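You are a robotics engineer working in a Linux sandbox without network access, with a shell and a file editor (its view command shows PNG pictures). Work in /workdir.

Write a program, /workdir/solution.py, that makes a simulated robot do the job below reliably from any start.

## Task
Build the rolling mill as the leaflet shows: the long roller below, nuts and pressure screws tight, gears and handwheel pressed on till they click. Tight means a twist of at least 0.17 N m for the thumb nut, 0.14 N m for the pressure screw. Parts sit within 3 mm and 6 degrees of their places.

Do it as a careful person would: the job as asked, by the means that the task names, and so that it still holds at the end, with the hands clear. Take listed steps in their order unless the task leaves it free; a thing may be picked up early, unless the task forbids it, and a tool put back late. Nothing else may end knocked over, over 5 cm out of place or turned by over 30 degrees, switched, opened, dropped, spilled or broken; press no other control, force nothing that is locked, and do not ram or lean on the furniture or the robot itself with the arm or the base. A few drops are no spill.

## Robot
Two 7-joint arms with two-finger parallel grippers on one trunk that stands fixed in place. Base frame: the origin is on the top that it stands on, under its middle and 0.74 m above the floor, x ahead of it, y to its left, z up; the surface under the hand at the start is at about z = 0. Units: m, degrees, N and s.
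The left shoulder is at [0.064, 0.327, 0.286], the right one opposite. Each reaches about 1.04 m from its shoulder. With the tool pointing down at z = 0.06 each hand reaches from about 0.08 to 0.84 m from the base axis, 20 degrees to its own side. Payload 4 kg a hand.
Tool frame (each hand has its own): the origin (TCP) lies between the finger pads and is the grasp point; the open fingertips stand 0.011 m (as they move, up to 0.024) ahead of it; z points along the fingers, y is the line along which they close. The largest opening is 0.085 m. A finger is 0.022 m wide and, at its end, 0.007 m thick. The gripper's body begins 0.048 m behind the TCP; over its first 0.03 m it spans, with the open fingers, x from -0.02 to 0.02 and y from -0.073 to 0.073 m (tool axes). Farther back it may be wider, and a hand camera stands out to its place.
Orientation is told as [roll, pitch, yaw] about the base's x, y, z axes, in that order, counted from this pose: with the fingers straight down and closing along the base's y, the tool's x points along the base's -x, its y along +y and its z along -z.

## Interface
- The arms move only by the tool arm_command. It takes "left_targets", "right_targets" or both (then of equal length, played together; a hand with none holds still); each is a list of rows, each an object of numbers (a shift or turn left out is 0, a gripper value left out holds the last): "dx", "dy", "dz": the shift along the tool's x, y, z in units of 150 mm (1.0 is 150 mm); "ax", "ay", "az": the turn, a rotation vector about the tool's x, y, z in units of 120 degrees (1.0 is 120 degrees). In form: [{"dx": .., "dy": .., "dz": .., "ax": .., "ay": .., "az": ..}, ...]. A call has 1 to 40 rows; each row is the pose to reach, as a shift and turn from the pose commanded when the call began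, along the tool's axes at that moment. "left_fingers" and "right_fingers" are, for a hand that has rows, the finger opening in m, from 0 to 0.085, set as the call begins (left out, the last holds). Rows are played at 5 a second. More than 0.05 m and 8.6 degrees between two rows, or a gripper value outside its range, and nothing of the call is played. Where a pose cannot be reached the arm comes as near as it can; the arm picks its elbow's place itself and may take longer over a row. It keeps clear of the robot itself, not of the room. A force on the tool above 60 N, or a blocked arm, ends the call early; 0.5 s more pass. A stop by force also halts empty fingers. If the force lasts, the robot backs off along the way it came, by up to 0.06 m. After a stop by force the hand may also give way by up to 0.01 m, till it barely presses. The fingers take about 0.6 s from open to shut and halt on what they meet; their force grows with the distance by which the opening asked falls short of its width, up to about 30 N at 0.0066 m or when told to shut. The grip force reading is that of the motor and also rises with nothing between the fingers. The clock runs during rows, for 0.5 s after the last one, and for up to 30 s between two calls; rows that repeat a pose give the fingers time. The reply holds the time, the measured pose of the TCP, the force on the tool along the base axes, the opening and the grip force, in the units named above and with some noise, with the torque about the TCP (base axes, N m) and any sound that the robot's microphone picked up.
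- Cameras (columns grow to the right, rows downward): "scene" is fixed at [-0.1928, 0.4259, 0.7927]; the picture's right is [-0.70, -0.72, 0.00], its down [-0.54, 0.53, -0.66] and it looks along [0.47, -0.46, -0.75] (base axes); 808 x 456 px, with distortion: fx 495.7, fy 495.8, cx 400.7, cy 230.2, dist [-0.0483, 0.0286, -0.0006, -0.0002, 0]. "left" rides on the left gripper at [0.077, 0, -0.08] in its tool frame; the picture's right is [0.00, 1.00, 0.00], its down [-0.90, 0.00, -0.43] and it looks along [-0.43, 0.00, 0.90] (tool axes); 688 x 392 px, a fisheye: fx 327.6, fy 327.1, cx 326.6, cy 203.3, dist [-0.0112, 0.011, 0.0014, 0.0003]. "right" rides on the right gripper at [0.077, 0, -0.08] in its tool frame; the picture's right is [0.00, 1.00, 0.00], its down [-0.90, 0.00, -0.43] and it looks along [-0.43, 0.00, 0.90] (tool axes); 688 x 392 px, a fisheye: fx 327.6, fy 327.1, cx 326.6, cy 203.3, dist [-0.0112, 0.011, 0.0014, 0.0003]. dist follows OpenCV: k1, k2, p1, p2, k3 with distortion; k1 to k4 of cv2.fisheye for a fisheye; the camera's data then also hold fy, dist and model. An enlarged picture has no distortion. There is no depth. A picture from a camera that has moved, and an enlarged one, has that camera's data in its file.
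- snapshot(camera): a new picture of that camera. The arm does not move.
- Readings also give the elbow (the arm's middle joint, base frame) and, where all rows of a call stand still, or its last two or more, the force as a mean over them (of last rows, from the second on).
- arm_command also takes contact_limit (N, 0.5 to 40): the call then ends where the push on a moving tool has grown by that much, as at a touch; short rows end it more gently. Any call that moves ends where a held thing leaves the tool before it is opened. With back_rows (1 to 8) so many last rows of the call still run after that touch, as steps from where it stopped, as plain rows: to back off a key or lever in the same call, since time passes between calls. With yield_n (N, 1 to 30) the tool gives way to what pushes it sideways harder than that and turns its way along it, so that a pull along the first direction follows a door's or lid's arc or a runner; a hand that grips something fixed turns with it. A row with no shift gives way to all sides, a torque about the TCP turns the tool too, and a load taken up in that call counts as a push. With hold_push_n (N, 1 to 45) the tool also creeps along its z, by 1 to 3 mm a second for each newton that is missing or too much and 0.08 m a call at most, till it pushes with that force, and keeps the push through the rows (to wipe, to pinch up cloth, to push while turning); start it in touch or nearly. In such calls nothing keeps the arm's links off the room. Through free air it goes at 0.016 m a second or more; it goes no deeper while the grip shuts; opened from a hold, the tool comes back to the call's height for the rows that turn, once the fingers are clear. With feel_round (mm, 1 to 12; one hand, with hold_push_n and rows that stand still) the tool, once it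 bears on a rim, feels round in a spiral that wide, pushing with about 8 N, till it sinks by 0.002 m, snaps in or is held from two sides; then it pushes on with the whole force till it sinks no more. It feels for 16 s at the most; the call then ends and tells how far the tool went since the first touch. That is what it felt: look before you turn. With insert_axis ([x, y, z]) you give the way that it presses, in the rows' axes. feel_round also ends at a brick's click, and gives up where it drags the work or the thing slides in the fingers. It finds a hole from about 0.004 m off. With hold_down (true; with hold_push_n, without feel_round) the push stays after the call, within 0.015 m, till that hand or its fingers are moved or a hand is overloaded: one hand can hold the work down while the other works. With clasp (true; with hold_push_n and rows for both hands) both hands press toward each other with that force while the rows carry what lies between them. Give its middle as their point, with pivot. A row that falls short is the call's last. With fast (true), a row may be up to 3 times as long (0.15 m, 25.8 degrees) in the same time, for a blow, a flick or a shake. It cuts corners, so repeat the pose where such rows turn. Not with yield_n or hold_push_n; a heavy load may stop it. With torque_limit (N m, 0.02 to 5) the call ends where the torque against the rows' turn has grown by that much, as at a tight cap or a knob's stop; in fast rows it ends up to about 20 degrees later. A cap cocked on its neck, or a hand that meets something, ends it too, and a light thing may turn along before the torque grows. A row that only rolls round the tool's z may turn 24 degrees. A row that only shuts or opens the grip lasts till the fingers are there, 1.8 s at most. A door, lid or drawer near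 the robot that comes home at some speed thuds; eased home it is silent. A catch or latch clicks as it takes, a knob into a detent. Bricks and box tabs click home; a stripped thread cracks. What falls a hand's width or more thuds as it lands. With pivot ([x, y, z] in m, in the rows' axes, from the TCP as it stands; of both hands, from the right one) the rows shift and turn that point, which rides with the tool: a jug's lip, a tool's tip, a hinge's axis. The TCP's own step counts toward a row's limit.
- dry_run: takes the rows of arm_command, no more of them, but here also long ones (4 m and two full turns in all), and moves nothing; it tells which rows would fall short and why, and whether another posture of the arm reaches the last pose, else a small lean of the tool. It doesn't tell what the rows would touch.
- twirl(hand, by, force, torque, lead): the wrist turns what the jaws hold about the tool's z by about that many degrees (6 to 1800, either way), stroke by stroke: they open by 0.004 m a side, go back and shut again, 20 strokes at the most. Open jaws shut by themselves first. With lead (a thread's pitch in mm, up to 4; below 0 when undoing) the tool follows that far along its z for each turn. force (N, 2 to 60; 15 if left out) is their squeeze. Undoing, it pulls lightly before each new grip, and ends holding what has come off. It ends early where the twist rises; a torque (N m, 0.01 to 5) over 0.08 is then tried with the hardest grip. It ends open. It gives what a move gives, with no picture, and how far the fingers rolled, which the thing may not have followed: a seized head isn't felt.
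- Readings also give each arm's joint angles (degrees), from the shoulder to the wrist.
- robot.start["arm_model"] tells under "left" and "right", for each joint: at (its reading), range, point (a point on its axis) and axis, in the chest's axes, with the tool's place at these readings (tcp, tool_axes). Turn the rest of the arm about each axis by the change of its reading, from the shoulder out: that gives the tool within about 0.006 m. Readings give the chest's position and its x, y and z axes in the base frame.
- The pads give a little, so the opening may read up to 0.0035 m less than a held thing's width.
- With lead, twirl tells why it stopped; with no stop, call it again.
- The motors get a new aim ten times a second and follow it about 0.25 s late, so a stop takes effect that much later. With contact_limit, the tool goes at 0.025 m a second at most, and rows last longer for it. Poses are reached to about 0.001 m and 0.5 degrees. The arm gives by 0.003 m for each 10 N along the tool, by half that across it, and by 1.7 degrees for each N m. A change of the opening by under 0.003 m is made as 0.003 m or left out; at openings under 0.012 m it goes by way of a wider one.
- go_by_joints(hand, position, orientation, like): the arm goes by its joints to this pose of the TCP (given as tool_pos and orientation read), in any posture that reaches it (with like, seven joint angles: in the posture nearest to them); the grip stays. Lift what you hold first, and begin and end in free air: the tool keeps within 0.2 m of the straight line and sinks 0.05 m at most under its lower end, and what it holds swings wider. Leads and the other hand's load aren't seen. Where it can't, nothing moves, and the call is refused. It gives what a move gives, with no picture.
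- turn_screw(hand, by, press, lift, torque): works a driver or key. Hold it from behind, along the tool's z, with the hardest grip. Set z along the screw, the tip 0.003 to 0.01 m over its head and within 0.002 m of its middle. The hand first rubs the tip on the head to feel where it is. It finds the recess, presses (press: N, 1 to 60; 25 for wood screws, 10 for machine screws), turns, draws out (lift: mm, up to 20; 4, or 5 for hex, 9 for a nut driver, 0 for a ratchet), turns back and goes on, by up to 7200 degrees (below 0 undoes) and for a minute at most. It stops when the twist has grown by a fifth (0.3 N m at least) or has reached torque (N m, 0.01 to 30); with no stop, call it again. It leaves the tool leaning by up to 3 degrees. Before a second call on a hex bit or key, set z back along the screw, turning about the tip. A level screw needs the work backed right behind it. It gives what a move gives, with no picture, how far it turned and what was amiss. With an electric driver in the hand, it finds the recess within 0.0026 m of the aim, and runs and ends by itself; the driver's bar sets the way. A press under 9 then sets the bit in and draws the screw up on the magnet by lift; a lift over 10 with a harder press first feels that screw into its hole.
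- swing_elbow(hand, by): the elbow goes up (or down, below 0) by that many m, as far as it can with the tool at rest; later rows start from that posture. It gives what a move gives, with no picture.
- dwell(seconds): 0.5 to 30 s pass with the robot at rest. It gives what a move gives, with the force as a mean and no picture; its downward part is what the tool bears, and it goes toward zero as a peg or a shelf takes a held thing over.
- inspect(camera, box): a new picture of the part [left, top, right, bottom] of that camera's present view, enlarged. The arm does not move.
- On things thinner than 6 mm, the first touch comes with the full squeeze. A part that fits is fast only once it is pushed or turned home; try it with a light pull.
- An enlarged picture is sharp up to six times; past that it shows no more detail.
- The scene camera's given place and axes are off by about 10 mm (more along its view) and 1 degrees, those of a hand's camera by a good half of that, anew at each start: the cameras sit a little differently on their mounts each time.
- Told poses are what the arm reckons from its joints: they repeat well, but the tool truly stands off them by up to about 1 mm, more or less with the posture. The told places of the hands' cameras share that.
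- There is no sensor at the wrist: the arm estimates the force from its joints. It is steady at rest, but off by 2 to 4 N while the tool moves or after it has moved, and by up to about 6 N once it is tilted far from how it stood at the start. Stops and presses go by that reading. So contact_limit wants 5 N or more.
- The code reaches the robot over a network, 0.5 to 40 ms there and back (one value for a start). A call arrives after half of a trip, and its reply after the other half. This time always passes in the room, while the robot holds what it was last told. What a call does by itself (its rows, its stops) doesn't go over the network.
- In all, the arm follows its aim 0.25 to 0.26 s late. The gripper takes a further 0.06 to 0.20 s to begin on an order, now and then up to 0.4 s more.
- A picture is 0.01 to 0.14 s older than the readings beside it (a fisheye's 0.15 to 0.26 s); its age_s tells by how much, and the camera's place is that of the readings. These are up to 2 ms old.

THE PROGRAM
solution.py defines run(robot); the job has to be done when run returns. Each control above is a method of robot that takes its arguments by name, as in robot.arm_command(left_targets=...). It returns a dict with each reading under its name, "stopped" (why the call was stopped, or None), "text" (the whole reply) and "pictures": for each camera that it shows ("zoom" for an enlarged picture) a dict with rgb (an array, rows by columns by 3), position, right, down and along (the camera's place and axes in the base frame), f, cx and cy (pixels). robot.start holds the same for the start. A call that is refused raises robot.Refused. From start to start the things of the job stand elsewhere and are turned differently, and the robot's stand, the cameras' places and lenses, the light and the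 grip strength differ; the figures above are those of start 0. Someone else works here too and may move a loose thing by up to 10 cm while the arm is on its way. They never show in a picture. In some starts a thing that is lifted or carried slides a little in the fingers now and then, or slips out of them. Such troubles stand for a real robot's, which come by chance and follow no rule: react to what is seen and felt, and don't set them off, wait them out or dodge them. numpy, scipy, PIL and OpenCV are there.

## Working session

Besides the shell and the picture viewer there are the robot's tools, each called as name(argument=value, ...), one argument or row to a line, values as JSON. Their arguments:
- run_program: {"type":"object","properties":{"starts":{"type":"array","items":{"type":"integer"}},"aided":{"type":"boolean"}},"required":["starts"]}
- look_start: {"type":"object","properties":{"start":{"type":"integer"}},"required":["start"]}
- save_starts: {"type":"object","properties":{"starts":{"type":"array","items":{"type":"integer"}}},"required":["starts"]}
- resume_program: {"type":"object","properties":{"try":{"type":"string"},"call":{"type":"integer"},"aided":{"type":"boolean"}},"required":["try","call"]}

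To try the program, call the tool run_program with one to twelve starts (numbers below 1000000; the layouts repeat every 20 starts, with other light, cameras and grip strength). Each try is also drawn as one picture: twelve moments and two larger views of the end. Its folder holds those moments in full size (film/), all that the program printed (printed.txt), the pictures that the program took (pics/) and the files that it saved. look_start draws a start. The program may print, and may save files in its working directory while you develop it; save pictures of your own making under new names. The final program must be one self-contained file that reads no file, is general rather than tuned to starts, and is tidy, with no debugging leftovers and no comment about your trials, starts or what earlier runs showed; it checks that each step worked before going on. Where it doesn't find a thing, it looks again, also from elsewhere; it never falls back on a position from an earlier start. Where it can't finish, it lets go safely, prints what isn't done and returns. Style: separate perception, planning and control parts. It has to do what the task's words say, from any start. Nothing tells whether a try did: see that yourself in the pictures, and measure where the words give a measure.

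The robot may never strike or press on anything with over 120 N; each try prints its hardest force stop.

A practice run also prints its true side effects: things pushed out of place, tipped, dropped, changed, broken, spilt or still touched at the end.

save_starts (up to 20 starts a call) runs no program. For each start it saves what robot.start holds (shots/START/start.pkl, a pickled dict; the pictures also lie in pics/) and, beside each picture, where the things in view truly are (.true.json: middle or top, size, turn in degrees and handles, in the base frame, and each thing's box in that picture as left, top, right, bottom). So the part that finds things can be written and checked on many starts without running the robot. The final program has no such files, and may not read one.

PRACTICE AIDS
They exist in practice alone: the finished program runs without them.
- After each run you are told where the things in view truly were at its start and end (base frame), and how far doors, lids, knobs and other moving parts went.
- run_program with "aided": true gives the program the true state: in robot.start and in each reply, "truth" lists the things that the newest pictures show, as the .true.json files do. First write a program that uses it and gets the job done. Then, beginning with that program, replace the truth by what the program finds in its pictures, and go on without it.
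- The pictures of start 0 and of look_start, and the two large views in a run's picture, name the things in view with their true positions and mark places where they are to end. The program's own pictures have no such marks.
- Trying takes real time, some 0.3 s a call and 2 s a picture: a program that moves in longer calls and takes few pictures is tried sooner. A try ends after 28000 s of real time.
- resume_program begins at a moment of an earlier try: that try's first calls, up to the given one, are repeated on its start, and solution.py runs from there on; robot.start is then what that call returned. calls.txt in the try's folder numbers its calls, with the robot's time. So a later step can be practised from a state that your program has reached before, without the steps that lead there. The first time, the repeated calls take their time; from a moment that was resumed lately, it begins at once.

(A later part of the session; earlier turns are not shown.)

```bash
cd /workdir && cat src/c_perception.py src/d_recognition.py
```

```text
# ======================================================================================
# Perception: fitting known shapes to the edges in a picture
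# ======================================================================================

EDGE_BINS = 8


def camera_pose(picture):
    axes = np.transpose([picture[name] for name in ("right", "down", "along")])
    return pose_of(Rotation.from_matrix(axes).as_matrix(), 1000 * np.asarray(picture["position"]))


class View:
    """An enlarged picture from a hand's camera."""

    def __init__(self, picture, arm, told_tool, opening):
        self.picture, self.told_tool, self.opening = picture, told_tool, opening
        self.rgb, self.focal, self.centre = picture["rgb"], picture["f"], np.array([picture["cx"], picture["cy"]])
        told_axes = arm.told_axes(told_tool)
        self.pose, self.tool = told_axes @ camera_pose(picture) @ arm.mount, told_axes @ told_tool
        self.eye, self.blurred = self.pose[:3, 3], {}

    def anew(self, arm):
        """The same picture, placed by the arm's present calibration."""
        return View(self.picture, arm, self.told_tool, self.opening)

    def project(self, points):
        local = apply(inverse(self.pose), points)
        return local[..., :2] / np.maximum(local[..., 2:], 1) * self.focal + self.centre

    def shows(self, points, others=()):
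        """Which points lie in the picture with neither the gripper nor the others before them."""
        pixels = self.project(points)
        seen = np.all((pixels > 4) & (pixels < np.array(self.rgb.shape[1::-1]) - 5), axis=1)
        for body in [Body(part, self.tool) for part in gripper_parts(round(self.opening))[:2]] + list(others):
            seen[seen] = ~body.hides(points[seen], self.eye)
        return seen

    def middle_at(self, height):
        """The point at that height which the picture has in its middle."""
        sight = self.pose[:3, :3] @ np.r_[(np.array(self.rgb.shape[1::-1]) / 2 - self.centre) / self.focal, 1]
        return self.eye + sight * (height - self.eye[2]) / sight[2]

    def pixel_size(self, point):
        return np.linalg.norm(point - self.eye) / self.focal

    def shades(self, points, blur):
        """The logarithm of the colour at a grid of points, blurred over so many millimetres."""
        sigma = 2 ** (round(2 * np.log2(max(blur / self.pixel_size(points.mean(axis=(0, 1))), 0.7))) / 2)
        if sigma not in self.blurred:
            self.blurred[sigma] = cv2.GaussianBlur(np.log(self.rgb.astype(np.float32) + 25), (0, 0), sigma)
        pixels = self.project(points).astype(np.float32)
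        return cv2.remap(self.blurred[sigma], pixels, None, cv2.INTER_LINEAR, borderMode=cv2.BORDER_REPLICATE)

    def facing(self, point):
        """The plane through the point that stands square to the line of sight."""
        return pose_of((turn_onto(self.pose[:3, 2], point - self.eye) @ self.pose)[:3, :3], point)


class Outline:
    """The edges of a body that a view should show, as samples in the body's own axes."""

    def __init__(self, view, body, others):
        points, directions = body.shape.edges_seen_from(apply(inverse(body.pose), view.eye))
        seen = view.shows(apply(body.pose, points), others)
        self.view, self.points, self.directions = view, points[seen], directions[seen]
        self.share = seen.mean() if len(seen) else 0.0

    def placed(self, pose):
        return apply(pose, self.points), self.directions @ pose[:3, :3].T

    def match(self, pose, reach):
        """For each sample: its place, a direction across it, how far off that way the picture
        has an edge, and how clear that edge is."""
        points, directions = self.placed(pose)
        across = unit(np.cross(points - self.view.eye, directions))
        step = max(0.15, reach / 7, 1.2 * self.view.pixel_size(pose[:3, 3]))
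        count = int(np.ceil(reach / step))
        offsets = step * np.arange(-count - 2, count + 3)
        grid = points[:, None] + offsets[:, None] * across[:, None]
        profile = sum(self.view.shades(grid + along * directions[:, None], 0.8 * step)
                      for along in (-0.6, -0.3, 0, 0.3, 0.6)) / 5
        slope = np.linalg.norm(profile[:, 2:] - profile[:, :-2], axis=2)
        before, here, after = slope[:, :-2], slope[:, 1:-1], slope[:, 2:]
        peaks = np.minimum(here, 0.4) * (here >= before) * (here > after) * np.exp(-(offsets[2:-2] / reach) ** 2)
        best = np.arange(len(points)), peaks.argmax(axis=1)
        bend = np.minimum(before[best] - 2 * here[best] + after[best], -1e-6)
        found = offsets[2:-2][best[1]] + step * np.clip((before[best] - after[best]) / (2 * bend), -0.5, 0.5)
        return points, across, found, np.clip((here[best] - 0.04) / 0.12, 0, 1) * (peaks[best] > 0)


def outlines(views, body, others):
    return [outline for outline in (Outline(view, body, others) for view in views) if len(outline.points) > 5]


def leverage(points, across, frame):
    """How far each point moves across its edge for a small shift and turn of the frame."""
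    moments = np.radians(np.cross(points - frame[:3, 3], across))
    return np.hstack([across @ frame[:3, :3], moments @ frame[:3, :3]])


def robust_step(levers, found, clarity, so_far, slack, reach):
    """The step that best explains the offsets found, given how far each unknown may stray."""
    step, prior = np.zeros(len(slack)), 1 / np.asarray(slack, float) ** 2
    for width in (1.0, 0.6, 0.4, 0.3, 0.3):
        weights = 4 * clarity / (1 + ((found - levers @ step) / (width * reach)) ** 2) ** 2
        step = np.linalg.solve((levers.T * weights) @ levers + np.diag(prior),
                               (levers.T * weights) @ found - prior * so_far)
    return step


def fit_body(body, views, others, slack, reaches, axes=np.eye(3)):
    """The body, moved so that its edges fall on those in the views. The slack tells how far it
    may be off along and about the given axes; the reaches narrow the search step by step."""
    frame, total, fitted, seen = pose_of(axes, body.place), np.zeros(6), body, None
    for reach in reaches:
        if seen is None or max(gap_between(seen, fitted.pose)) > 3:
            seen, edges = fitted.pose, outlines(views, fitted, others)
        if not edges:
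            break
        matches = [edge.match(fitted.pose, reach) for edge in edges]
        points, across, found, clarity = map(np.concatenate, zip(*matches))
        total += robust_step(leverage(points, across, pose_of(axes, fitted.place)), found, clarity, total, slack, reach)
        fitted = body.at(frame @ twist(total) @ inverse(frame) @ body.pose)
    return fitted


def agreement(body, views, others):
    """The share of the body's edges in sight that the views bear out, from 0 to 1."""
    scores = []
    for edge in outlines(views, body, others):
        tolerance = max(0.4, 1.2 * edge.view.pixel_size(body.place))
        _, _, found, clarity = edge.match(body.pose, 2.5 * tolerance)
        scores.append(clarity * np.exp(-(found / tolerance) ** 2 / 2))
    return np.concatenate(scores).mean() if scores else 0.0


def plane_grid(plane, cell, half):
    ticks = cell * np.arange(-half, half + 1)
    return apply(plane, np.stack([*np.meshgrid(ticks, ticks), np.zeros((len(ticks), len(ticks)))], axis=-1))


class EdgeMap:
    """How clearly a view shows edges of each direction, on a grid in some plane."""

    def __init__(self, view, plane, cell, half):
        self.view, self.plane, self.cell, self.half = view, plane, cell, half
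        shades = view.shades(plane_grid(plane, cell, half), cell / 2)
        right, down = cv2.Sobel(shades, -1, 1, 0) / 4, cv2.Sobel(shades, -1, 0, 1) / 4
        layers = []
        for angle in np.arange(EDGE_BINS) * np.pi / EDGE_BINS:
            sine, cosine = np.float32(np.sin(angle)), np.float32(np.cos(angle))
            across = np.linalg.norm(down * cosine - right * sine, axis=2)
            along = np.linalg.norm(right * cosine + down * sine, axis=2)
            beside = [cv2.warpAffine(across, np.array([[1, 0, -side * sine], [0, 1, side * cosine]]), across.shape)
                      for side in BOTH]
            crests = np.clip((across - 1.2 * along - 0.02) / 0.1, 0, 1) * (across >= np.maximum(*beside))
            near, crowded = (cv2.GaussianBlur(crests, (0, 0), sigma) for sigma in (1, 3))
            layers.append(np.minimum(2.5 * near, 1) / (1 + 4 * np.maximum(crowded - 0.13, 0)))
        self.layers = (255 * np.array(layers)).astype(np.uint8)

    def patterns(self, points, directions):
        """Edge samples as the eye casts them on the grid: (direction's bin, row, column)."""
        back = inverse(self.plane)
        eye = apply(back, self.view.eye)
        here, there = (eye[:2] + (p[..., :2] - eye[:2]) * eye[2] / (eye[2] - p[..., 2:])
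                       for p in (apply(back, points), apply(back, points + 0.1 * directions)))
        bins = np.round(np.arctan2(*np.moveaxis(there - here, -1, 0)[::-1]) / np.pi * EDGE_BINS) % EDGE_BINS
        return np.concatenate([bins[..., None], np.round(here[..., ::-1] / self.cell)], axis=-1).astype(int)

    def scores(self, points, directions, span):
        """How well each row of samples matches, for all shifts by up to span cells."""
        patterns = self.patterns(points, directions)
        margin = max(0, np.abs(patterns[..., 1:]).max() + span - self.half)
        layers = np.pad(self.layers, ((0, 0), (margin, margin), (margin, margin)))
        windows = np.lib.stride_tricks.sliding_window_view(layers, (2 * span + 1,) * 2, axis=(1, 2))
        bins, rows, columns = (patterns + np.array([0, 1, 1]) * (self.half + margin - span)).T
        sums = np.zeros((len(patterns), 2 * span + 1, 2 * span + 1), np.int32)
        for sample in zip(bins, rows, columns):
            sums += windows[sample]
        return sums.astype(np.float32) / (255 * len(bins))

    def best(self, scores):
        """For each table of scores the highest, and the shift at which it has that."""
        span, flat = scores.shape[1] // 2, scores.reshape(len(scores), -1)
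        rows, columns = np.divmod(flat.argmax(axis=1), 2 * span + 1)
        return flat.max(axis=1), self.cell * np.c_[columns - span, rows - span] @ self.plane[:3, :2].T


def rough_shift(view, body, others, reach, cell=1.0):
    """The shift square to the line of sight that lays the body best on the view's edges."""
    edges = Outline(view, body, others)
    if len(edges.points) < 10:
        return np.zeros(3)
    points, directions = edges.placed(body.pose)
    middle = points.mean(axis=0)
    half = int((np.linalg.norm(points - middle, axis=1).max() + reach) / cell) + 2
    edge_map = EdgeMap(view, view.facing(middle), cell, half)
    return edge_map.best(edge_map.scores(points[None], directions[None], int(reach / cell)))[1][0]


def find_bench(view):
    """The bench's pose in the view's present axes, from the outlines of board and frame, and
    how well they match."""
    middle = view.middle_at(BOARD_TOP)
    edge_map = EdgeMap(view, shift(*middle), 4.0, 170)
    samples = np.concatenate([BOARD.shape.creases, FRAME.shape.creases])
    samples = samples[np.abs(samples[:, 0, 2] - BOARD_TOP - 1.5) < 1.6]
    poses = [shift(*middle[:2]) @ turn(Z, yaw) for yaw in np.arange(-30, 31, 1.5)]
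    points = np.array([apply(pose, samples[:, 0]) for pose in poses])
    directions = np.array([samples[:, 1] @ pose[:3, :3].T for pose in poses])
    scores, shifts = edge_map.best(edge_map.scores(points, directions, 55))
    best = scores.argmax()
    return moved(poses[best], shifts[best]), scores[best]


def calibrate(arm, views):
    """Fits the arm's base, mount and offsets to views of the mill's frame from all sides;
    gives the number of views that bear the result out."""
    base, middle = arm.base, POST_TOP / 2 * Z
    slack = np.array([20, 20, 1, 0.1, 0.1, 2, 6, 6, 10, 0.8, 0.8, 0.8] + [0.15] * 5)
    cameras = [camera_pose(view.picture) for view in views]

    def adopt(values):
        arm.base, arm.mount, arm.offsets = twist(values) @ base, twist(values[6:]), np.r_[0, values[12:], 0]

    def misses(values, sightings):
        adopt(values)
        errors = [values / slack]
        for view, camera, frame_in_camera, trust in sightings:
            frame = arm.told_axes(view.told_tool) @ camera @ arm.mount @ frame_in_camera
            errors += [trust * (apply(frame, middle) - middle) @ view.pose[:3, :3] / (0.2, 0.2, 0.5),
                       trust * rotation_vector(frame[:3, :3]) / (0.4, 0.4, 0.08)]
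        return np.concatenate(errors)

    values = np.zeros(len(slack))
    for reach in (28, 6):
        sightings = []
        for view, camera in zip((view.anew(arm) for view in views), cameras):
            frame = FRAME.at(shift(*rough_shift(view, FRAME, [], reach)))
            frame = fit_body(frame, [view], [], (6, 6, 10, 0.7, 0.7, 1.5), (4, 3, 2, 1.5, 1, 0.7))
            sightings.append((view, camera, inverse(view.pose) @ frame.pose, agreement(frame, [view], []) > 0.5))
        values = least_squares(misses, values, args=(sightings,), loss="soft_l1", x_scale=slack, max_nfev=12).x
        adopt(values)
    return sum(agreement(FRAME, [view.anew(arm)], []) > 0.45 for view in views)


# ======================================================================================
# Perception: finding and following the loose parts
# ======================================================================================

TABLE_GRID = plane_grid(np.eye(4), 3.0, 200)
PATTERN_SAMPLES = 48
CHANCE_AGREEMENT = 0.4
LIKELY, CONFIRMED, RECOGNISED, SURE = 0.35, 0.42, 0.5, 0.66


def all_directions(count):
    heights, angles = spaced(-1, 1, 2 / count), np.arange(count) * np.pi * (3 - np.sqrt(5))
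    return np.c_[np.sqrt(1 - heights ** 2)[:, None] * np.c_[np.cos(angles), np.sin(angles)], heights]


class Catalogue:
    """All the ways in which a part can lie, and the edges that it shows to each side."""

    def __init__(self, kind):
        self.kind, shape = kind, kind.shape
        self.middle = (shape.low + shape.high) / 2
        self.cell = max(1.2, np.linalg.norm(shape.corners - self.middle, axis=1).max() / 16)
        self.sides, faces = all_directions(300), []
        for side in self.sides:
            samples = np.array(shape.edges_seen_from(self.middle + 300 * side))
            faces.append(samples[:, np.linspace(0, samples.shape[1] - 1, PATTERN_SAMPLES).astype(int)])
        self.points, self.directions = np.swapaxes(faces, 0, 1)
        self.rotations = np.array([(turn(Z, yaw) @ turn_onto(up, Z))[:3, :3]
                                   for up in self.ups() for yaw in range(0, 360, 10)])
        self.heights = np.max(self.rotations[:, 2] @ (self.middle - shape.corners).T, axis=1)

    def ups(self):
        """Directions, in the part's axes, that differ in what is on top."""
        if self.kind.is_round:
            ups = np.array([slanted(0, 180 - slope) for slope in range(0, 91 if self.kind.flips else 181, 12)])
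        else:
            ups = all_directions(240)
            ups = ups[np.argmax(ups @ self.kind.symmetries[:, :3, :3] @ np.array([0.01, 1, 1]), axis=0) == 0]
        return np.vstack([self.kind.rests, ups])

    def guesses(self, spot, views, count):
        """The likeliest such parts near the spot, each with its score."""
        places = np.c_[np.tile(spot[:2], (len(self.heights), 1)), ground_under(spot) + self.heights]
        lifts, totals = np.arange(-12, 19, 2.5 * self.cell), 0
        for view in views:
            edge_map = EdgeMap(view, shift(*spot), self.cell, 46)
            sides = np.argmax((view.eye - spot) @ self.rotations @ self.sides.T, axis=1)
            points, directions = (samples[sides] @ self.rotations.transpose(0, 2, 1)
                                  for samples in (self.points - self.middle, self.directions))
            scores = edge_map.scores(points + places[:, None], directions, 17)
            parallax = np.round(lifts[:, None] * (view.eye - spot)[1::-1] / (view.eye - spot)[2] / self.cell)
            corners = np.clip(4 - parallax, 0, 8).astype(int)
            totals = totals + np.concatenate([scores[:, r:r + 27, c:c + 27] for r, c in corners])
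        scores, shifts = edge_map.best(totals / len(views))
        found = []
        for k in np.argsort(-scores)[:150]:
            lift, attitude = divmod(k, len(places))
            place = places[attitude] + shifts[k] + lifts[lift] * Z
            pose = pose_of(self.rotations[attitude], place) @ shift(*-self.middle)
            gaps = [gap_between(self.kind.nearest_alike(pose, other.pose), other.pose) for _, other in found]
            if all(distance > 5 * self.cell or angle > 25 for distance, angle in gaps):
                found.append((scores[k], self.kind.at(pose)))
            if len(found) == count:
                break
        return found


catalogue = lru_cache(maxsize=None)(Catalogue)


def views_of(body, views, others, count=4):
    """The views that show most of the body, and largest."""
    skin = apply(body.pose, body.shape.skin(8))
    near = [view for view in views if view.shows(skin).mean() > 0.6]
    shares = [view.shows(skin[skin[:, 2] >= np.median(skin[:, 2])], others).mean() for view in near]
    order = sorted(zip(near, shares), key=lambda pair: pair[0].pixel_size(body.place) / (pair[1] + 0.01))
    return [view for view, share in order if share > 0.5][:count]


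def refined(body, views, others, reach=3.0):
    """The body fitted to the views; one view alone can hardly tell its distance."""
    sights = np.array([unit(body.place - view.eye) for view in views])
    depth = 6 if np.min(sights @ sights.T) < 0.98 else 1
    return fit_body(body, views, others, (6, 6, depth, 12, 12, 12), reach * np.array([1, 0.8, 0.6, 0.45, 0.35, 0.3]),
                    views[0].facing(body.place)[:3, :3])


def evidence(body, views, others):
    """How much speaks for the body: its length of edge that the views show beyond chance, less
    what it floats above or sinks into the others. Also gives the share of edges shown."""
    edges = outlines(views, body, others)
    share = agreement(body, views, others)
    length = body.shape.step * sum(len(edge.points) for edge in edges) / max(len(edges), 1)
    gap = clearance(apply(body.pose, body.shape.skin(2.5)), others + [TABLE], 10)
    return (share - CHANCE_AGREEMENT - 0.04 * max(abs(gap) - 1.5, 0)) * length, share


def is_warm(body, views):
    """Whether the body shows more red than blue, as brass does and black steel does not."""
    skin = apply(body.pose, body.shape.skin(3))
    colours = np.concatenate([view.shades(skin[None], 1.0)[0] for view in views])
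    return np.median(colours[:, 0] - colours[:, 2]) > 0.3


def levelled(body):
    """The body set exactly into a resting attitude, if it is nearly in one."""
    pose = body.kind.spun_upright(body.pose)
    rests = np.concatenate([body.kind.symmetries[:, :3, :3] @ rest for rest in body.kind.rests])
    up = pose[:3, :3] @ rests[np.argmax(rests @ pose[2, :3])]
    if angle_between(up, Z) < 4:
        pose = pose_of((turn_onto(up, Z) @ pose)[:3, :3], pose[:3, 3])
    return body.at(pose)


def settled(body, others):
    """The body set right onto what bears it, if it is nearly there."""
    body = levelled(body)
    skin = apply(body.pose, body.shape.skin(2.5))
    gap = clearance(skin[skin[:, 2] < skin[:, 2].min() + 1] + 2.5 * Z, others + [TABLE], 5) - 2.5
    return body.at(moved(body.pose, -gap * Z)) if abs(gap) < 2 else body


def polished(body, views, others):
    """The best fit among the body and what it is easily taken for: itself turned over or shifted."""
    middle = shift(*catalogue(body.kind).middle)
    changes = ([np.eye(4)] + [middle @ turn(axis, 180) @ inverse(middle) for axis in (X, Y)]
               + [shift(*side * 2.5 * axis) for axis in (X, Y, Z) for side in BOTH])
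    fits = [refined(body.at(body.pose @ change), views, others, 2.0) for change in changes]
    return max(fits, key=lambda fit: evidence(fit, views, others)[0])


def candidates_at(spot, views, kinds, others):
    """Parts of these kinds that may lie at the spot, each with its evidence and share of edges."""
    views = views_of(Body(Shape([Rod((0, 10), 20)]), shift(*spot)), views, others)
    guesses = [guess for kind in kinds if views for guess in catalogue(kind).guesses(spot, views[:3], 3)]
    fits = [refined(body, views, others, 1.8 * catalogue(body.kind).cell) for score, body in guesses if score > LIKELY]
    judged = sorted(((*evidence(body, views, others), body) for body in fits), key=lambda candidate: -candidate[0])
    if judged and judged[0][1] > CONFIRMED:
        best = polished(judged[0][2], views, others)
        judged[0] = (*evidence(best, views, others), best)
    return [(worth, share, body) for worth, share, body in judged
            if share > RECOGNISED and worth > 0 and body.kind.warm in (None, is_warm(body, views))]


def silhouettes(view, bodies):
    """A mask of the picture's parts that the bodies may cover."""
    mask = np.zeros(view.rgb.shape[:2], np.uint8)
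    for body in bodies:
        for solid in body.shape.solids:
            pixels = np.clip(view.project(apply(body.pose, solid.corners())), -2e4, 2e4)
            cv2.fillConvexPoly(mask, cv2.convexHull(pixels.astype(np.int32)), 1)
    return mask


def ground_under(points):
    on_board = BOARD.distance(points * (1, 1, 0) + BOARD_TOP / 2 * Z) < 0
    return np.where(on_board, BOARD_TOP, 0.0)


def unexplained_edges(view, bodies):
    """How busy the view is with edges that none of the bodies accounts for, on a coarse grid
    over the table, and how much of each cell it shows."""
    middle = view.middle_at(20)
    half = int(min(0.75 * view.rgb.shape[0] * view.pixel_size(middle), 260))
    grid = plane_grid(shift(*middle), 1.0, half)
    shades = view.shades(grid, 0.6)
    slope = np.linalg.norm(np.dstack([cv2.Sobel(shades, -1, 1, 0), cv2.Sobel(shades, -1, 0, 1)]), axis=2) / 4
    gripper = [Body(part, view.tool) for part in gripper_parts(round(view.opening))[:2]]
    covered = silhouettes(view, [body for body in bodies if body is not BOARD] + gripper)
    for pixel in view.project(BOARD.shape.edges_seen_from(view.eye)[0]):
        cv2.circle(covered, np.clip(pixel, -1e4, 1e4).astype(int).tolist(), int(3.5 / view.pixel_size(middle)), 1, -1)
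    covered = cv2.remap(covered, view.project(grid).astype(np.float32), None, cv2.INTER_NEAREST, borderValue=1)
    shown = np.float32(cv2.dilate(covered, np.ones((7, 7))) == 0)
    cells = np.float32(TABLE_GRID[..., :2] - middle[:2] + half)
    return [cv2.remap(cv2.GaussianBlur(layer, (0, 0), 10), cells, None, cv2.INTER_LINEAR)
            for layer in (np.clip((slope - 0.08) / 0.2, 0, 1) * shown, shown)]


def unexplained_spots(views, bodies):
    """Places where something lies besides the bodies, the plainest first."""
    busy, shown = np.sum([unexplained_edges(view, bodies) for view in views], axis=0)
    busy = busy / (shown + 0.5) * (TABLE.distance(TABLE_GRID - 15 * Z) < -14)
    peaks = (busy >= cv2.dilate(busy, np.ones((7, 7)))) & (busy > 0.04)
    spots = TABLE_GRID[peaks][np.argsort(-busy[peaks])]
    return spots + (ground_under(spots) + 12)[:, None] * Z


def find_parts(views, missing, known, hidden_by):
    """The parts of the missing kinds, counted, that best explain what the known bodies don't."""
    def chosen():
        parts = []
        for _, share, body in sorted(candidates, key=lambda candidate: -candidate[0]):
            others = [part for part, _ in parts]
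            is_wanted = sum(part.kind is body.kind for part in others) < missing[body.kind]
            if is_wanted and clearance(apply(body.pose, body.shape.core), others, 0) >= 0:
                parts.append((body, share))
        return parts

    candidates = []
    for spot in unexplained_spots(views, known + hidden_by)[:30]:
        sure = [body for body, share in chosen() if share > SURE]
        kinds = list(missing - Counter(body.kind for body in sure))
        if kinds and clearance(spot[None], sure, 5) >= 5:
            candidates += candidates_at(spot, views, kinds, known + sure)
    return [body for body, _ in chosen()]


def followed(body, views, others):
    """The body as the views show it near where it was, or None if it has gone."""
    fit = polished(body, views, others)
    if agreement(fit, views, others) < CONFIRMED or gap_between(fit.pose, body.pose)[0] > 8:
        return None
    pose = levelled(fit).pose
    return fit.at(body.kind.nearest_alike(pose, body.pose))


def seen_in_hand(load, view, others):
    """The load, a body in the tool's axes, as the view shows it; it may have slid downwards."""
    body = load.at(view.tool @ load.pose)
    across = view.tool[:3, 1]
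    level = unit(np.cross(across, Z))
    axes = np.c_[level, across, np.cross(level, across)]
    starts = [body.at(moved(body.pose, -drop * axes[:, 2])) for drop in (0, 2.5, 5)]
    fits = [fit_body(start, [view], others, (0.15, 1, 3, 0.5, 3, 0.5), (2.5, 2, 1.5, 1, 0.7, 0.5), axes)
            for start in starts]
    shares = [agreement(fit, [view], others) for fit in fits]
    best = np.argmax(shares - np.array([0, 0.03, 0.03]))
    return load.at(inverse(view.tool) @ fits[best].pose), shares[best]


def mill_shift(view, others):
    """How the mill's frame, as this view shows it, stands off its reckoned place."""
    return fit_body(FRAME, [view], others, (1, 1, 0.1, 0.02, 0.02, 0.15), (1.5, 1, 0.7, 0.5)).pose


class Scene:
    """What is known to be on the bench."""

    def __init__(self):
        self.fixed, self.mounted, self.loose = [FRAME, BOARD] + kit_fixtures(), [], []

    def bodies(self, but=None):
        return [body for body in self.fixed + self.mounted + self.loose if body is not but]

    @property
    def missing(self):
        return Counter(seat.kind for step in STEPS for seat in step) - Counter(b.kind for b in self.bodies())

    def add(self, parts):
        self.loose += [settled(part, self.fixed) for part in parts]

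    def update(self, views, hidden_by):
        """Follows the loose parts that the views show, and looks in them for those that are missing."""
        for body in list(self.loose):
            showing = views_of(body, views, self.bodies(but=body))
            if len(showing) > 1:
                self.loose.remove(body)
                self.add(filter(None, [followed(body, showing, self.bodies())]))
        if self.missing:
            self.add(find_parts(views, self.missing, self.bodies(), hidden_by))
```

```bash
cd /workdir && cat src/e_planning.py src/f_grasping.py src/g_control.py src/h_job.py
```

```text
# ======================================================================================
# Planning: what the arms reach, and ways that touch nothing
# ======================================================================================

HUB = np.array([-20.0, 0, 0])
ROUTE_MARGIN = 14.0


def hand_clearance(arm, tool, opening, bodies, enough):
    """How near the gripper comes to the bodies, or the arm to its surroundings."""
    trunk, *around = arm.surroundings()
    least = enough
    for skin, margin in zip(gripper_skins(round(opening)), (0, 1, 4)):
        points = apply(tool, skin)
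        least = clearance(points, bodies + around, least + margin) - margin
        least = clearance(points, [trunk], least + 12) - 12
        if least < 0:
            return least
    return clearance(arm.links(arm.angles([tool])[0])[1], [trunk] + around, least + 55) - 55


def route_options(arm, start, goal):
    """Lists of stops from the start to the goal, the lowest and most direct ones first."""
    def raised(tool, height):
        return moved(tool, max(0, height - tool[2, 3]) * Z)

    heights = [height for height in (80, 110, 145, 180, 220, 260, 320, 400) if height > min(start[2, 3], goal[2, 3])]
    for by_hub, height in [(False, h) for h in [0] + heights] + [(True, h) for h in (220, 300, 380)]:
        up, over = raised(start, height), raised(goal, height)
        halfway = arm.links(arm.angles([up, over]).mean(axis=0))[0][:3, :3]
        middle = pose_of(halfway, HUB + height * Z if by_hub else (up[:3, 3] + over[:3, 3]) / 2)
        for stops in ([up, over, goal], [up, middle, over, goal])[by_hub:]:
            yield [b for a, b in zip([start] + stops, stops) if max(gap_between(a, b)) > 0.01]


def find_route(arm, start, goal, opening, bodies, load=None):
    """Stops that take the tool to the goal as low as there is room, or None. The load is a
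    body in the tool's axes."""
    def room(tool, enough):
        least = hand_clearance(arm, tool, opening, bodies, enough)
        if load is None or least < 0:
            return least
        return clearance(apply(tool @ load.pose, load.shape.skin(4)), bodies + arm.surroundings(), least)

    def has_room(tool):
        wanted = min(ROUTE_MARGIN, *(there - 1.5 + 0.15 * gap_between(tool, end)[0] for end, there in ends))
        return room(tool, max(wanted, 1)) >= wanted

    def is_clear(a, b):
        tools = arm.between(a, b)
        strays = max(np.linalg.norm(np.cross(t[:3, 3] - a[:3, 3], unit(b[:3, 3] - a[:3, 3]))) for t in tools)
        sinks = min(a[2, 3], b[2, 3]) - min(tool[2, 3] for tool in tools)
        return strays < 170 and sinks < 40 and all(map(has_room, tools[3::4] + tools[1::4] + tools[::2]))

    ends = [(end, room(end, ROUTE_MARGIN + 1.5)) for end in (start, goal)]
    for stops in route_options(arm, start, goal):
        if np.isfinite(arm.strain([goal] + stops)).all() and all(map(is_clear, [start] + stops, stops)):
            return stops
    return None


def viewpoint(target, distance, sight, heading):
    """The tool's pose from which the camera sees the target past the fingers, along the sight."""
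    rotation = (turn_onto(-Z, sight) @ turn(Z, heading) @ STRAIGHT_DOWN @ turn_onto(CLEAR_SIGHT, Z))[:3, :3]
    return pose_of(rotation, target - rotation @ (CAMERA_PLACE + distance * CLEAR_SIGHT))


def best_viewpoint(arm, start, target, distance, sight, bodies):
    """An easy, free pose near the start from which to see the target about along the sight, or None."""
    sights = [sight] + [apply(turn_onto(-Z, sight), slanted(heading, slant))
                        for slant in (12, 25) for heading in range(0, 360, 60)]
    tools = np.array([viewpoint(target, distance, some, heading) for some in sights for heading in range(0, 360, 30)])
    strains = arm.strain(tools)
    costs = (np.where(strains < 2.5, strains, np.inf) + np.abs(arm.angles(tools) - arm.angles([start])).max(axis=1) / 90
             + np.array([angle_between(apply(tool, CLEAR_SIGHT) - tool[:3, 3], sight) for tool in tools]) / 5)
    for k in np.argsort(costs)[:np.isfinite(costs).sum()]:
        in_sight = not any(body.hides(target[None] + Z, apply(tools[k], CAMERA_PLACE))[0]
                           for body in arm.surroundings())
        if in_sight and hand_clearance(arm, tools[k], WIDE_OPEN, bodies, ROUTE_MARGIN) >= ROUTE_MARGIN:
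            return tools[k]
    return None


# ======================================================================================
# Planning: how to take a part so that it can be put where it goes
# ======================================================================================

TAKING_ROOM, RELEASING_ROOM = 11.0, 8.0
STEEPEST_LEAN = 62.0
LEAST_CLEARANCE = 0.8
HOVER = 55.0


@dataclass(frozen=True, eq=False)
class Grip:
    """The tool's pose in the axes of a part that is so wide between the pads."""
    pose: np.ndarray
    width: float
    cost: float = 0.0

    @property
    def is_axial(self):
        return angle_between(self.pose[:3, 2], -Z) < 4 and np.linalg.norm(self.pose[:2, 3]) < 1.5


def grips_by(pinch, shape):
    """The grips of that family; those cost less in which the pads cover more of the part."""
    tip, square, skin = fingertip(pinch.width), np.roll(pinch.across, 1), shape.skin(1.5)
    faces = skin[np.abs(np.abs(skin @ pinch.across) - pinch.width / 2) < 0.8]
    options = []
    for angle, side, bite, sidestep in itertools.product(range(0, 360, 15), BOTH, pinch.bites, pinch.sidesteps):
        along, across = apply(turn(pinch.across, angle), square), side * pinch.across
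        pose = pose_of(np.c_[np.cross(across, along), across, along], pinch.middle) @ shift(sidestep, 0, bite - tip)
        fingers, knuckles, _ = (part.distance(apply(inverse(pose), skin)).min()
                                for part in gripper_parts(round(pinch.width)))
        if fingers > -0.6 and knuckles > 2:
            x, _, z = apply(inverse(pose), faces).T
            options.append((pose, np.sum((np.abs(x) < 11.1) & (z < tip)), pinch.cost + abs(sidestep) / 10))
    most = max(covered for _, covered, _ in options)
    return [Grip(pose, pinch.width, cost + 4 * (1 - covered / most))
            for pose, covered, cost in options if covered > 0.3 * most]


@lru_cache(maxsize=None)
def grips_of(kind):
    return [grip for pinch in kind.pinches for grip in grips_by(pinch, kind.shape)]


@dataclass(frozen=True, eq=False)
class Stance:
    """A grip on a part that is in its seat, or so far out of it as the drop says."""
    seat: Seat
    pose: np.ndarray
    drop: float
    grip: Grip
    cost: float

    @property
    def tool(self):
        return self.seat.out(self.pose, self.drop) @ self.grip.pose


class Stances:
    """The ways in which an arm can hold a part in one of some seats; they are checked against
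    the bodies only when asked for."""

    def __init__(self, arm, seats, grips, bodies, room):
        self.arm, self.grips, self.bodies, self.room = arm, grips, bodies, room
        self.options = [(seat, seat.pose @ symmetry, drop) for seat in seats
                        for symmetry in seat.kind.symmetries for drop in seat.drops]
        poses = np.array([seat.out(pose, drop) for seat, pose, drop in self.options])
        tools = poses[None] @ np.array([grip.pose for grip in grips])[:, None]
        lean, tip_over = np.degrees(np.arccos(np.clip(-tools[..., 2, 2], -1, 1))), np.abs(tools[..., 2, 1])
        twisted = np.array([seat.torque > 0 for seat, _, _ in self.options])
        usable = (lean < STEEPEST_LEAN) & (tip_over < 0.7) & (np.array([grip.is_axial for grip in grips])[:, None] | ~twisted)
        self.costs = np.full(lean.shape, np.inf)
        if usable.any():
            self.costs[usable] = arm.strain(tools[usable])
        self.costs += (lean / 30) ** 2 + 3 * tip_over + np.array([drop for _, _, drop in self.options]) / 4

    def clearance(self, seat, tool, drop, width):
        """The least room that the hand has on its way in and out."""
        least = 3.0
        for distance in np.arange(0, seat.clear - drop + 7, 7):
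            for opening in (width + self.room, width)[:1 + (distance < 20)]:
                least = hand_clearance(self.arm, seat.out(tool, distance), opening, self.bodies, least)
                if least < LEAST_CLEARANCE:
                    return least
        return least if np.isfinite(self.arm.strain([seat.out(tool, seat.clear - drop + 20)])[0]) else 0.0

    def best(self, index, limit=np.inf):
        """The cheapest stance with that grip, if there is one below the limit."""
        grip, best = self.grips[index], None
        for k in np.argsort(self.costs[index])[:40]:
            if self.costs[index, k] >= limit:
                break
            seat, pose, drop = self.options[k]
            least = self.clearance(seat, seat.out(pose, drop) @ grip.pose, drop, grip.width)
            cost = self.costs[index, k] + 3 - least
            if least >= LEAST_CLEARANCE and cost < limit:
                best, limit = Stance(seat, pose, drop, grip, cost), cost
        return best


@dataclass(frozen=True, eq=False)
class Transfer:
    arm: Arm
    part: Body
    taking: Stance
    putting: Stance

    @property
    def cost(self):
        return self.taking.grip.cost + self.taking.cost + self.putting.cost


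def best_transfer(arm, part, seats, bodies, limit=np.inf):
    """The cheapest way for the arm to bring the part to one of the seats, or None."""
    grips, best = grips_of(part.kind), None
    lying = Seat("where it lies", part.kind, part.kind.spun_upright(part.pose), HOVER)
    taking = Stances(arm, [lying], grips, bodies, TAKING_ROOM)
    putting = Stances(arm, seats, grips, bodies, RELEASING_ROOM)
    grip_costs, least_taking = np.array([grip.cost for grip in grips]), taking.costs.min(axis=1)
    bounds = grip_costs + least_taking + putting.costs.min(axis=1)
    for k in np.argsort(bounds):
        if bounds[k] >= limit:
            break
        put = putting.best(k, limit - grip_costs[k] - least_taking[k])
        take = put and taking.best(k, limit - grip_costs[k] - put.cost)
        if take:
            best = Transfer(arm, part, take, put)
            limit = best.cost
    return best


def free_spots(near, radius, bodies, surroundings, count=2):
    """Level places with much room around and above them, not far from the given one."""
    spots = np.array([(x, y, 0.0) for x in range(-260, 81, 20) for y in range(-300, 301, 20)])
    spots[:, 2] = ground_under(spots)
    ring = np.array([apply(turn(Z, angle), (radius + 8) * X) for angle in range(0, 360, 45)])
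    spots = spots[np.all(ground_under(spots[:, None] + ring) == spots[:, 2:], axis=1)]
    room = np.min([body.distance(spots + 10 * Z) - radius for body in bodies if body is not BOARD]
                  + [body.distance(spots + 150 * Z) - 90 for body in surroundings], axis=0)
    costs = np.where(room > 12, np.linalg.norm(spots - near, axis=1) / 10 - np.minimum(room, 55), np.inf)
    chosen = []
    for k in np.argsort(costs)[:np.isfinite(costs).sum()]:
        if len(chosen) < count and all(np.linalg.norm(spots[k] - spot) > 70 for spot in chosen):
            chosen.append(spots[k])
    return chosen


def resting_seats(part, goal, bodies, surroundings):
    """Groups of seats in which to put the part down for a new grip; those come first in which it
    lies most as the goal has it."""
    def difference(rest):
        return min(angle_between(symmetry[:3, :3] @ rest, goal.pose[2, :3]) for symmetry in kind.symmetries)

    kind = part.kind
    if kind is SCREW:
        cups = [cup for cup in CUPS if clearance(apply(cup.pose, 25 * Z)[None], bodies, 5) >= 5]
        if cups:
            yield [Seat("cup", kind, moved(cup.pose, 28.6 * Z), 32, 17.2, (1, 5)) for cup in cups]
    spots = free_spots(part.place, kind.shape.radius, bodies, surroundings)
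    for rest in sorted(kind.rests, key=difference) if spots else ():
        height = -np.min(kind.shape.corners @ rest)
        yaws = [0] if kind.is_round and abs(rest[2]) == 1 else range(0, 360, 30)
        yield [Seat("free place", kind, shift(*spot + height * Z) @ turn(Z, yaw) @ turn_onto(rest, Z), 40, drops=(1, 4))
               for spot in spots for yaw in yaws]


def next_transfer(arms, parts, seats, bodies):
    """What to do next for the seats: bring a part there, or else put one down better; or None.
    The arms come with what it costs to call on each."""
    def cheapest(choices):
        best, limit = None, np.inf
        for (part, some), (arm, extra) in itertools.product(choices, arms):
            others = [body for body in bodies if body is not part]
            transfer = best_transfer(arm, part, some, others, limit - extra)
            if transfer:
                best, limit = transfer, transfer.cost + extra
        return best

    def turn_needed(part):
        return min(angle_between(part.pose[2, :3] @ symmetry[:3, :3], seats[0].pose[2, :3])
                   for symmetry in part.kind.symmetries)

    transfer = cheapest([(part, seats) for part in parts])
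    for part in sorted(parts, key=turn_needed):
        groups = resting_seats(part, seats[0], [body for body in bodies if body is not part], arms[0][0].surroundings())
        while transfer is None and (group := next(groups, None)):
            transfer = cheapest([(part, group)])
    return transfer


# ======================================================================================
# Control: one hand
# ======================================================================================


class Trouble(Exception):
    """A step did not go as planned."""


class Link:
    """The robot, with its newest readings and whatever it has heard."""

    def __init__(self, robot):
        self.robot, self.readings, self.clicks = robot, dict(robot.start), 0

    def call(self, control, **arguments):
        try:
            reply = getattr(self.robot, control)(**arguments)
        except self.robot.Refused as refusal:
            raise Trouble(f"{control} was refused: {refusal}") from refusal
        self.readings.update(reply)
        self.clicks += "click" in reply["text"]
        return reply


class Hand:
    """Moves one hand in the bench's axes and takes its pictures."""

    def __init__(self, link, side):
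        self.link, self.side, self.arm = link, side, Arm(link.robot.start, side)
        self.lens = link.robot.start["pictures"][side]
        self.camera = inverse(self.told_pose) @ camera_pose(self.lens)

    def reading(self, name):
        return np.asarray(self.link.readings[f"{self.side}_{name}"], float)

    @property
    def told_pose(self):
        rotation = Rotation.from_euler("xyz", self.reading("orientation"), degrees=True).as_matrix()
        return pose_of(rotation @ STRAIGHT_DOWN[:3, :3], 1000 * self.reading("tool_pos"))

    @property
    def pose(self):
        return self.arm.told_axes(self.told_pose) @ self.told_pose

    @property
    def opening(self):
        return 1000 * float(self.reading("opening"))

    def follow(self, poses, opening=None, **options):
        """Plays the poses as rows; false if the call ended early."""
        origin = self.pose
        if opening is not None:
            options[f"{self.side}_fingers"] = float(np.clip(opening, 0, WIDE_OPEN)) / 1000
        while poses:
            rows = []
            for pose in poses[:40]:
                if rows and gap_between(origin, pose)[1] > 170:
                    break
                step = inverse(origin) @ pose
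                numbers = np.r_[step[:3, 3] / 150, rotation_vector(step[:3, :3]) / 120]
                rows.append(dict(zip(("dx", "dy", "dz", "ax", "ay", "az"), numbers.tolist())))
            if self.link.call("arm_command", **{f"{self.side}_targets": rows}, **options)["stopped"]:
                return False
            origin, poses = poses[len(rows) - 1], poses[len(rows):]
        return True

    def slide(self, goal, step=25, **options):
        """Goes straight to the goal, by rows no longer than step."""
        start = self.pose
        distance, angle = gap_between(start, goal)
        count = int(max(distance / step, angle / 5)) + 1
        return self.follow([blend(start, goal, (k + 1) / count) for k in range(count)] + [goal], **options)

    def settle(self, goal, way):
        """Brings the tool closely in line with the goal. The arm ignores the smallest
        corrections unless it moves along the way as well."""
        for _ in range(6):
            miss = goal[:3, 3] - self.pose[:3, 3]
            if np.linalg.norm(np.cross(miss, way)) < 0.15 and max(gap_between(self.pose, goal)) < 0.6:
                break
            self.follow([moved(goal, 2 * way), moved(goal, 2 * way), moved(goal, way), goal, goal])

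    def set_opening(self, opening):
        self.follow([self.pose] * 4, opening)

    def go_by_joints(self, goal):
        told = inverse(self.arm.told_axes(inverse(self.arm.base) @ goal)) @ goal
        orientation = Rotation.from_matrix(told[:3, :3] @ STRAIGHT_DOWN[:3, :3]).as_euler("xyz", degrees=True)
        reply = self.link.call("go_by_joints", hand=self.side, position=(told[:3, 3] / 1000).tolist(),
                               orientation=orientation.tolist(),
                               like=(self.arm.angles([goal])[0] * self.arm.signs).tolist())
        if reply["stopped"]:
            raise Trouble(f"the {self.side} arm was stopped: {reply['stopped']}")

    def can_travel(self, goal, bodies):
        return find_route(self.arm, self.pose, goal, self.opening, bodies) is not None

    def travel(self, goal, bodies, load=None):
        route = find_route(self.arm, self.pose, goal, self.opening, bodies, load)
        if route is None:
            raise Trouble(f"the {self.side} arm has no free way")
        for stop in route:
            self.go_by_joints(stop)

    @property
    def is_parked(self):
        return gap_between(self.pose, self.arm.parked())[0] < 30

    def pixel_of(self, point):
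        """Where the point lies in the camera's plain fisheye picture."""
        x, y, z = apply(inverse(self.pose @ self.camera @ self.arm.mount), point)
        angle = np.arctan2(np.hypot(x, y), z)
        bent = angle * np.polyval([*self.lens["dist"][::-1], 1], angle ** 2)
        return np.array([self.lens["cx"], self.lens["cy"]]) + self.lens["f"] * bent * unit(np.array([x, y]))

    def look(self, point, radius):
        """A view of what lies within the radius of the point, once the hand has come to rest."""
        self.follow([self.pose])
        distance = np.linalg.norm(point - apply(self.pose, CAMERA_PLACE))
        size = np.array(self.lens["rgb"].shape[1::-1])
        half = np.clip(self.lens["f"] * np.arctan(radius / distance), 45, 260)
        middle = np.clip(self.pixel_of(point), 20, size - 20)
        box = np.r_[np.maximum(middle - half, 0), np.minimum(middle + half, size)]
        picture = self.link.call("inspect", camera=self.side, box=box.astype(int).tolist())["pictures"]["zoom"]
        return View(picture, self.arm, self.told_pose, self.opening)


# ======================================================================================
# Control: the job
# ======================================================================================

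TOUCH = 7.0
SEARCH_OFFSETS = [(0.0, 0.0)] + [(r * np.cos(a), r * np.sin(a)) for r, count in ((0.6, 6), (1.2, 10))
                                 for a in spaced(0, 2 * np.pi, 2 * np.pi / count)]


class Job:
    def __init__(self, robot):
        self.link, self.scene = Link(robot), Scene()
        self.hands = self.left, self.right = Hand(self.link, "left"), Hand(self.link, "right")
        self.hand = self.left

    def call_on(self, hand):
        """Makes room for this hand to work."""
        if hand is not self.hand:
            self.hand.travel(self.hand.arm.parked(), self.scene.bodies())
            self.hand = hand

    def look_from(self, sight, target, distance, radius, near=None):
        """The views, one or none, that the working hand gets of the target about along the sight."""
        hand, bodies = self.hand, self.scene.bodies()
        goal = best_viewpoint(hand.arm, hand.pose if near is None else near, target, distance, sight, bodies)
        if goal is None or not hand.can_travel(goal, bodies):
            return []
        hand.travel(goal, bodies)
        return [hand.look(target, radius)]

    def find_bench(self):
        for hand in (self.right, self.left):
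            hand.go_by_joints(hand.arm.parked())
        ahead = np.array([300.0, 0, 0])
        self.left.go_by_joints(viewpoint(ahead, 500, -Z, 0))
        bench, score = find_bench(self.left.look(ahead, 520))
        for hand in self.hands:
            hand.arm.base = inverse(bench)

    def calibrate(self, hand):
        self.call_on(hand)
        middle, bodies, views = POST_TOP / 2 * Z, self.scene.bodies(), []
        headings = np.repeat((0, 90, 180, 270), 2) * (1 if hand is self.left else -1)
        for heading, distance, slant in zip(headings, (250, 300, 240, 330) * 2, (5, 35, 35, 0, 0, 25, 35, 0)):
            goal = viewpoint(middle, distance, slanted(heading, slant), heading)
            if hand.arm.strain([goal])[0] < 4 and hand_clearance(hand.arm, goal, WIDE_OPEN, bodies, 15) >= 15:
                if hand.can_travel(goal, bodies):
                    hand.travel(goal, bodies)
                    views.append(hand.look(middle, 105))
        if calibrate(hand.arm, views) < 4:
            raise Trouble(f"the {hand.side} camera does not find the mill's frame")

    def sweep(self, hand):
        """Views of this hand's half of the table, each place from two sides."""
        self.call_on(hand)
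        side = 1 if hand is self.left else -1
        tiles = [np.array([x, side * y, 15.0]) for x, y in ((15, 105), (15, 315), (-165, 315), (-165, 105))]
        return [view for heading, order in ((-90 * side, tiles), (90 * side, tiles[::-1])) for tile in order
                for view in self.look_from(slanted(heading, 22), tile, 330, 150)]

    def get_ready(self):
        self.find_bench()
        views = []
        for hand in self.hands:
            self.calibrate(hand)
            views += self.sweep(hand)
        self.scene.loose = parts_in_holders()
        self.scene.update(views, self.hand.arm.surroundings()[:1] + ROOM)

    def take(self, transfer):
        """Picks the part up; gives it as a body in the tool's axes."""
        hand, part, grip = self.hand, transfer.part, transfer.taking.grip
        others = self.scene.bodies(but=part)
        above = moved(transfer.taking.tool, HOVER * Z)
        hand.set_opening(min(grip.width + TAKING_ROOM, WIDE_OPEN))
        sight = unit(part.place - apply(above, CAMERA_PLACE))
        views = self.look_from(unit(sight * (-0.3, -0.3, 1)), part.place, 190, part.shape.radius + 25, above)
        hand.travel(above, self.scene.bodies())
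        views.append(hand.look(part.place, part.shape.radius + 25))
        seen = followed(part.at(transfer.taking.pose), views, others)
        if seen is None:
            raise Trouble(f"the {part.kind.name} is not where it was")
        tool = seen.pose @ grip.pose
        hand.slide(moved(tool, 22 * Z), contact_limit=TOUCH)
        if not hand.slide(tool, step=3, contact_limit=TOUCH):
            raise Trouble(f"the fingers met something at the {part.kind.name}")
        hand.set_opening(grip.width - 9)
        if abs(hand.opening - grip.width + 1.5) > 3.5:
            raise Trouble(f"the {part.kind.name} is not between the fingers")
        self.scene.loose.remove(part)
        x, _, z = apply(inverse(hand.pose), seen.place) - inverse(grip.pose)[:3, 3]
        load = part.at(shift(x, 0, z) @ inverse(grip.pose))
        hand.slide(moved(hand.pose, HOVER * Z), step=12)
        return load

    def aim(self, load, stance):
        """Looks at load and mill together; gives the load and the tool's pose that would seat it."""
        hand = self.hand
        view = hand.look(apply(hand.pose, load.place), load.shape.radius + 40)
        load, share = seen_in_hand(load, view, self.scene.bodies())
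        if share < CONFIRMED:
            raise Trouble(f"the {load.kind.name} is not seen in the hand")
        load = load.at(load.kind.nearest_alike(load.pose, inverse(stance.grip.pose)))
        mill = mill_shift(view, self.scene.mounted + [load.at(view.tool @ load.pose)])
        return load, mill @ stance.pose @ inverse(load.pose)

    def enter(self, seat, seated):
        """Feeds the load into its guide, feeling around for it; gives the seated pose as found."""
        hand, way = self.hand, np.array(seat.way, float)
        for offset in SEARCH_OFFSETS:
            tool = moved(seated, apply(turn_onto(Z, way), np.r_[offset, 0]))
            hand.settle(seat.out(tool, seat.entry + 2), way)
            inside = seat.out(tool, seat.entry - 3.5)
            if hand.slide(inside, step=0.9, contact_limit=5) and (hand.pose - inside)[:3, 3] @ way < 1.2:
                return tool
        raise Trouble(f"the {seat.name} does not go in")

    def put(self, load, stance):
        hand, seat = self.hand, stance.seat
        seated = stance.pose @ inverse(load.pose)
        hand.travel(seat.out(seated, seat.clear), self.scene.bodies(), load)
        load, seated = self.aim(load, stance)
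        if seat.entry:
            hand.slide(seat.out(seated, seat.entry + 5), step=4, contact_limit=TOUCH)
            load, seated = self.aim(load, stance)
            seated = self.enter(seat, seated)
        hand.slide(seat.out(seated, stance.drop), step=2, contact_limit=TOUCH)
        self.fasten(seat, seated, stance)
        hand.set_opening(min(stance.grip.width + RELEASING_ROOM, WIDE_OPEN))
        hand.slide(seat.out(seated, seat.clear + 10), step=10)

    def fasten(self, seat, seated, stance):
        pass

    def mount(self, seat):
        for _ in range(4):
            arms = [(hand.arm, 0 if hand is self.hand else 1.5) for hand in self.hands]
            parts = [part for part in self.scene.loose if part.kind is seat.kind]
            transfer = next_transfer(arms, parts, [seat], self.scene.bodies())
            if transfer is None:
                raise Trouble(f"there is no way to bring a {seat.kind.name}")
            self.call_on(next(hand for hand in self.hands if hand.arm is transfer.arm))
            self.put(self.take(transfer), transfer.putting)
            part = seat.kind.at(transfer.putting.pose)
            if transfer.putting.seat is seat:
                self.scene.mounted.append(part)
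                return
            self.scene.loose.append(part)


def run(robot):
    job = Job(robot)
    job.get_ready()
    for step in STEPS:
        for seat in step:
            job.mount(seat)
```

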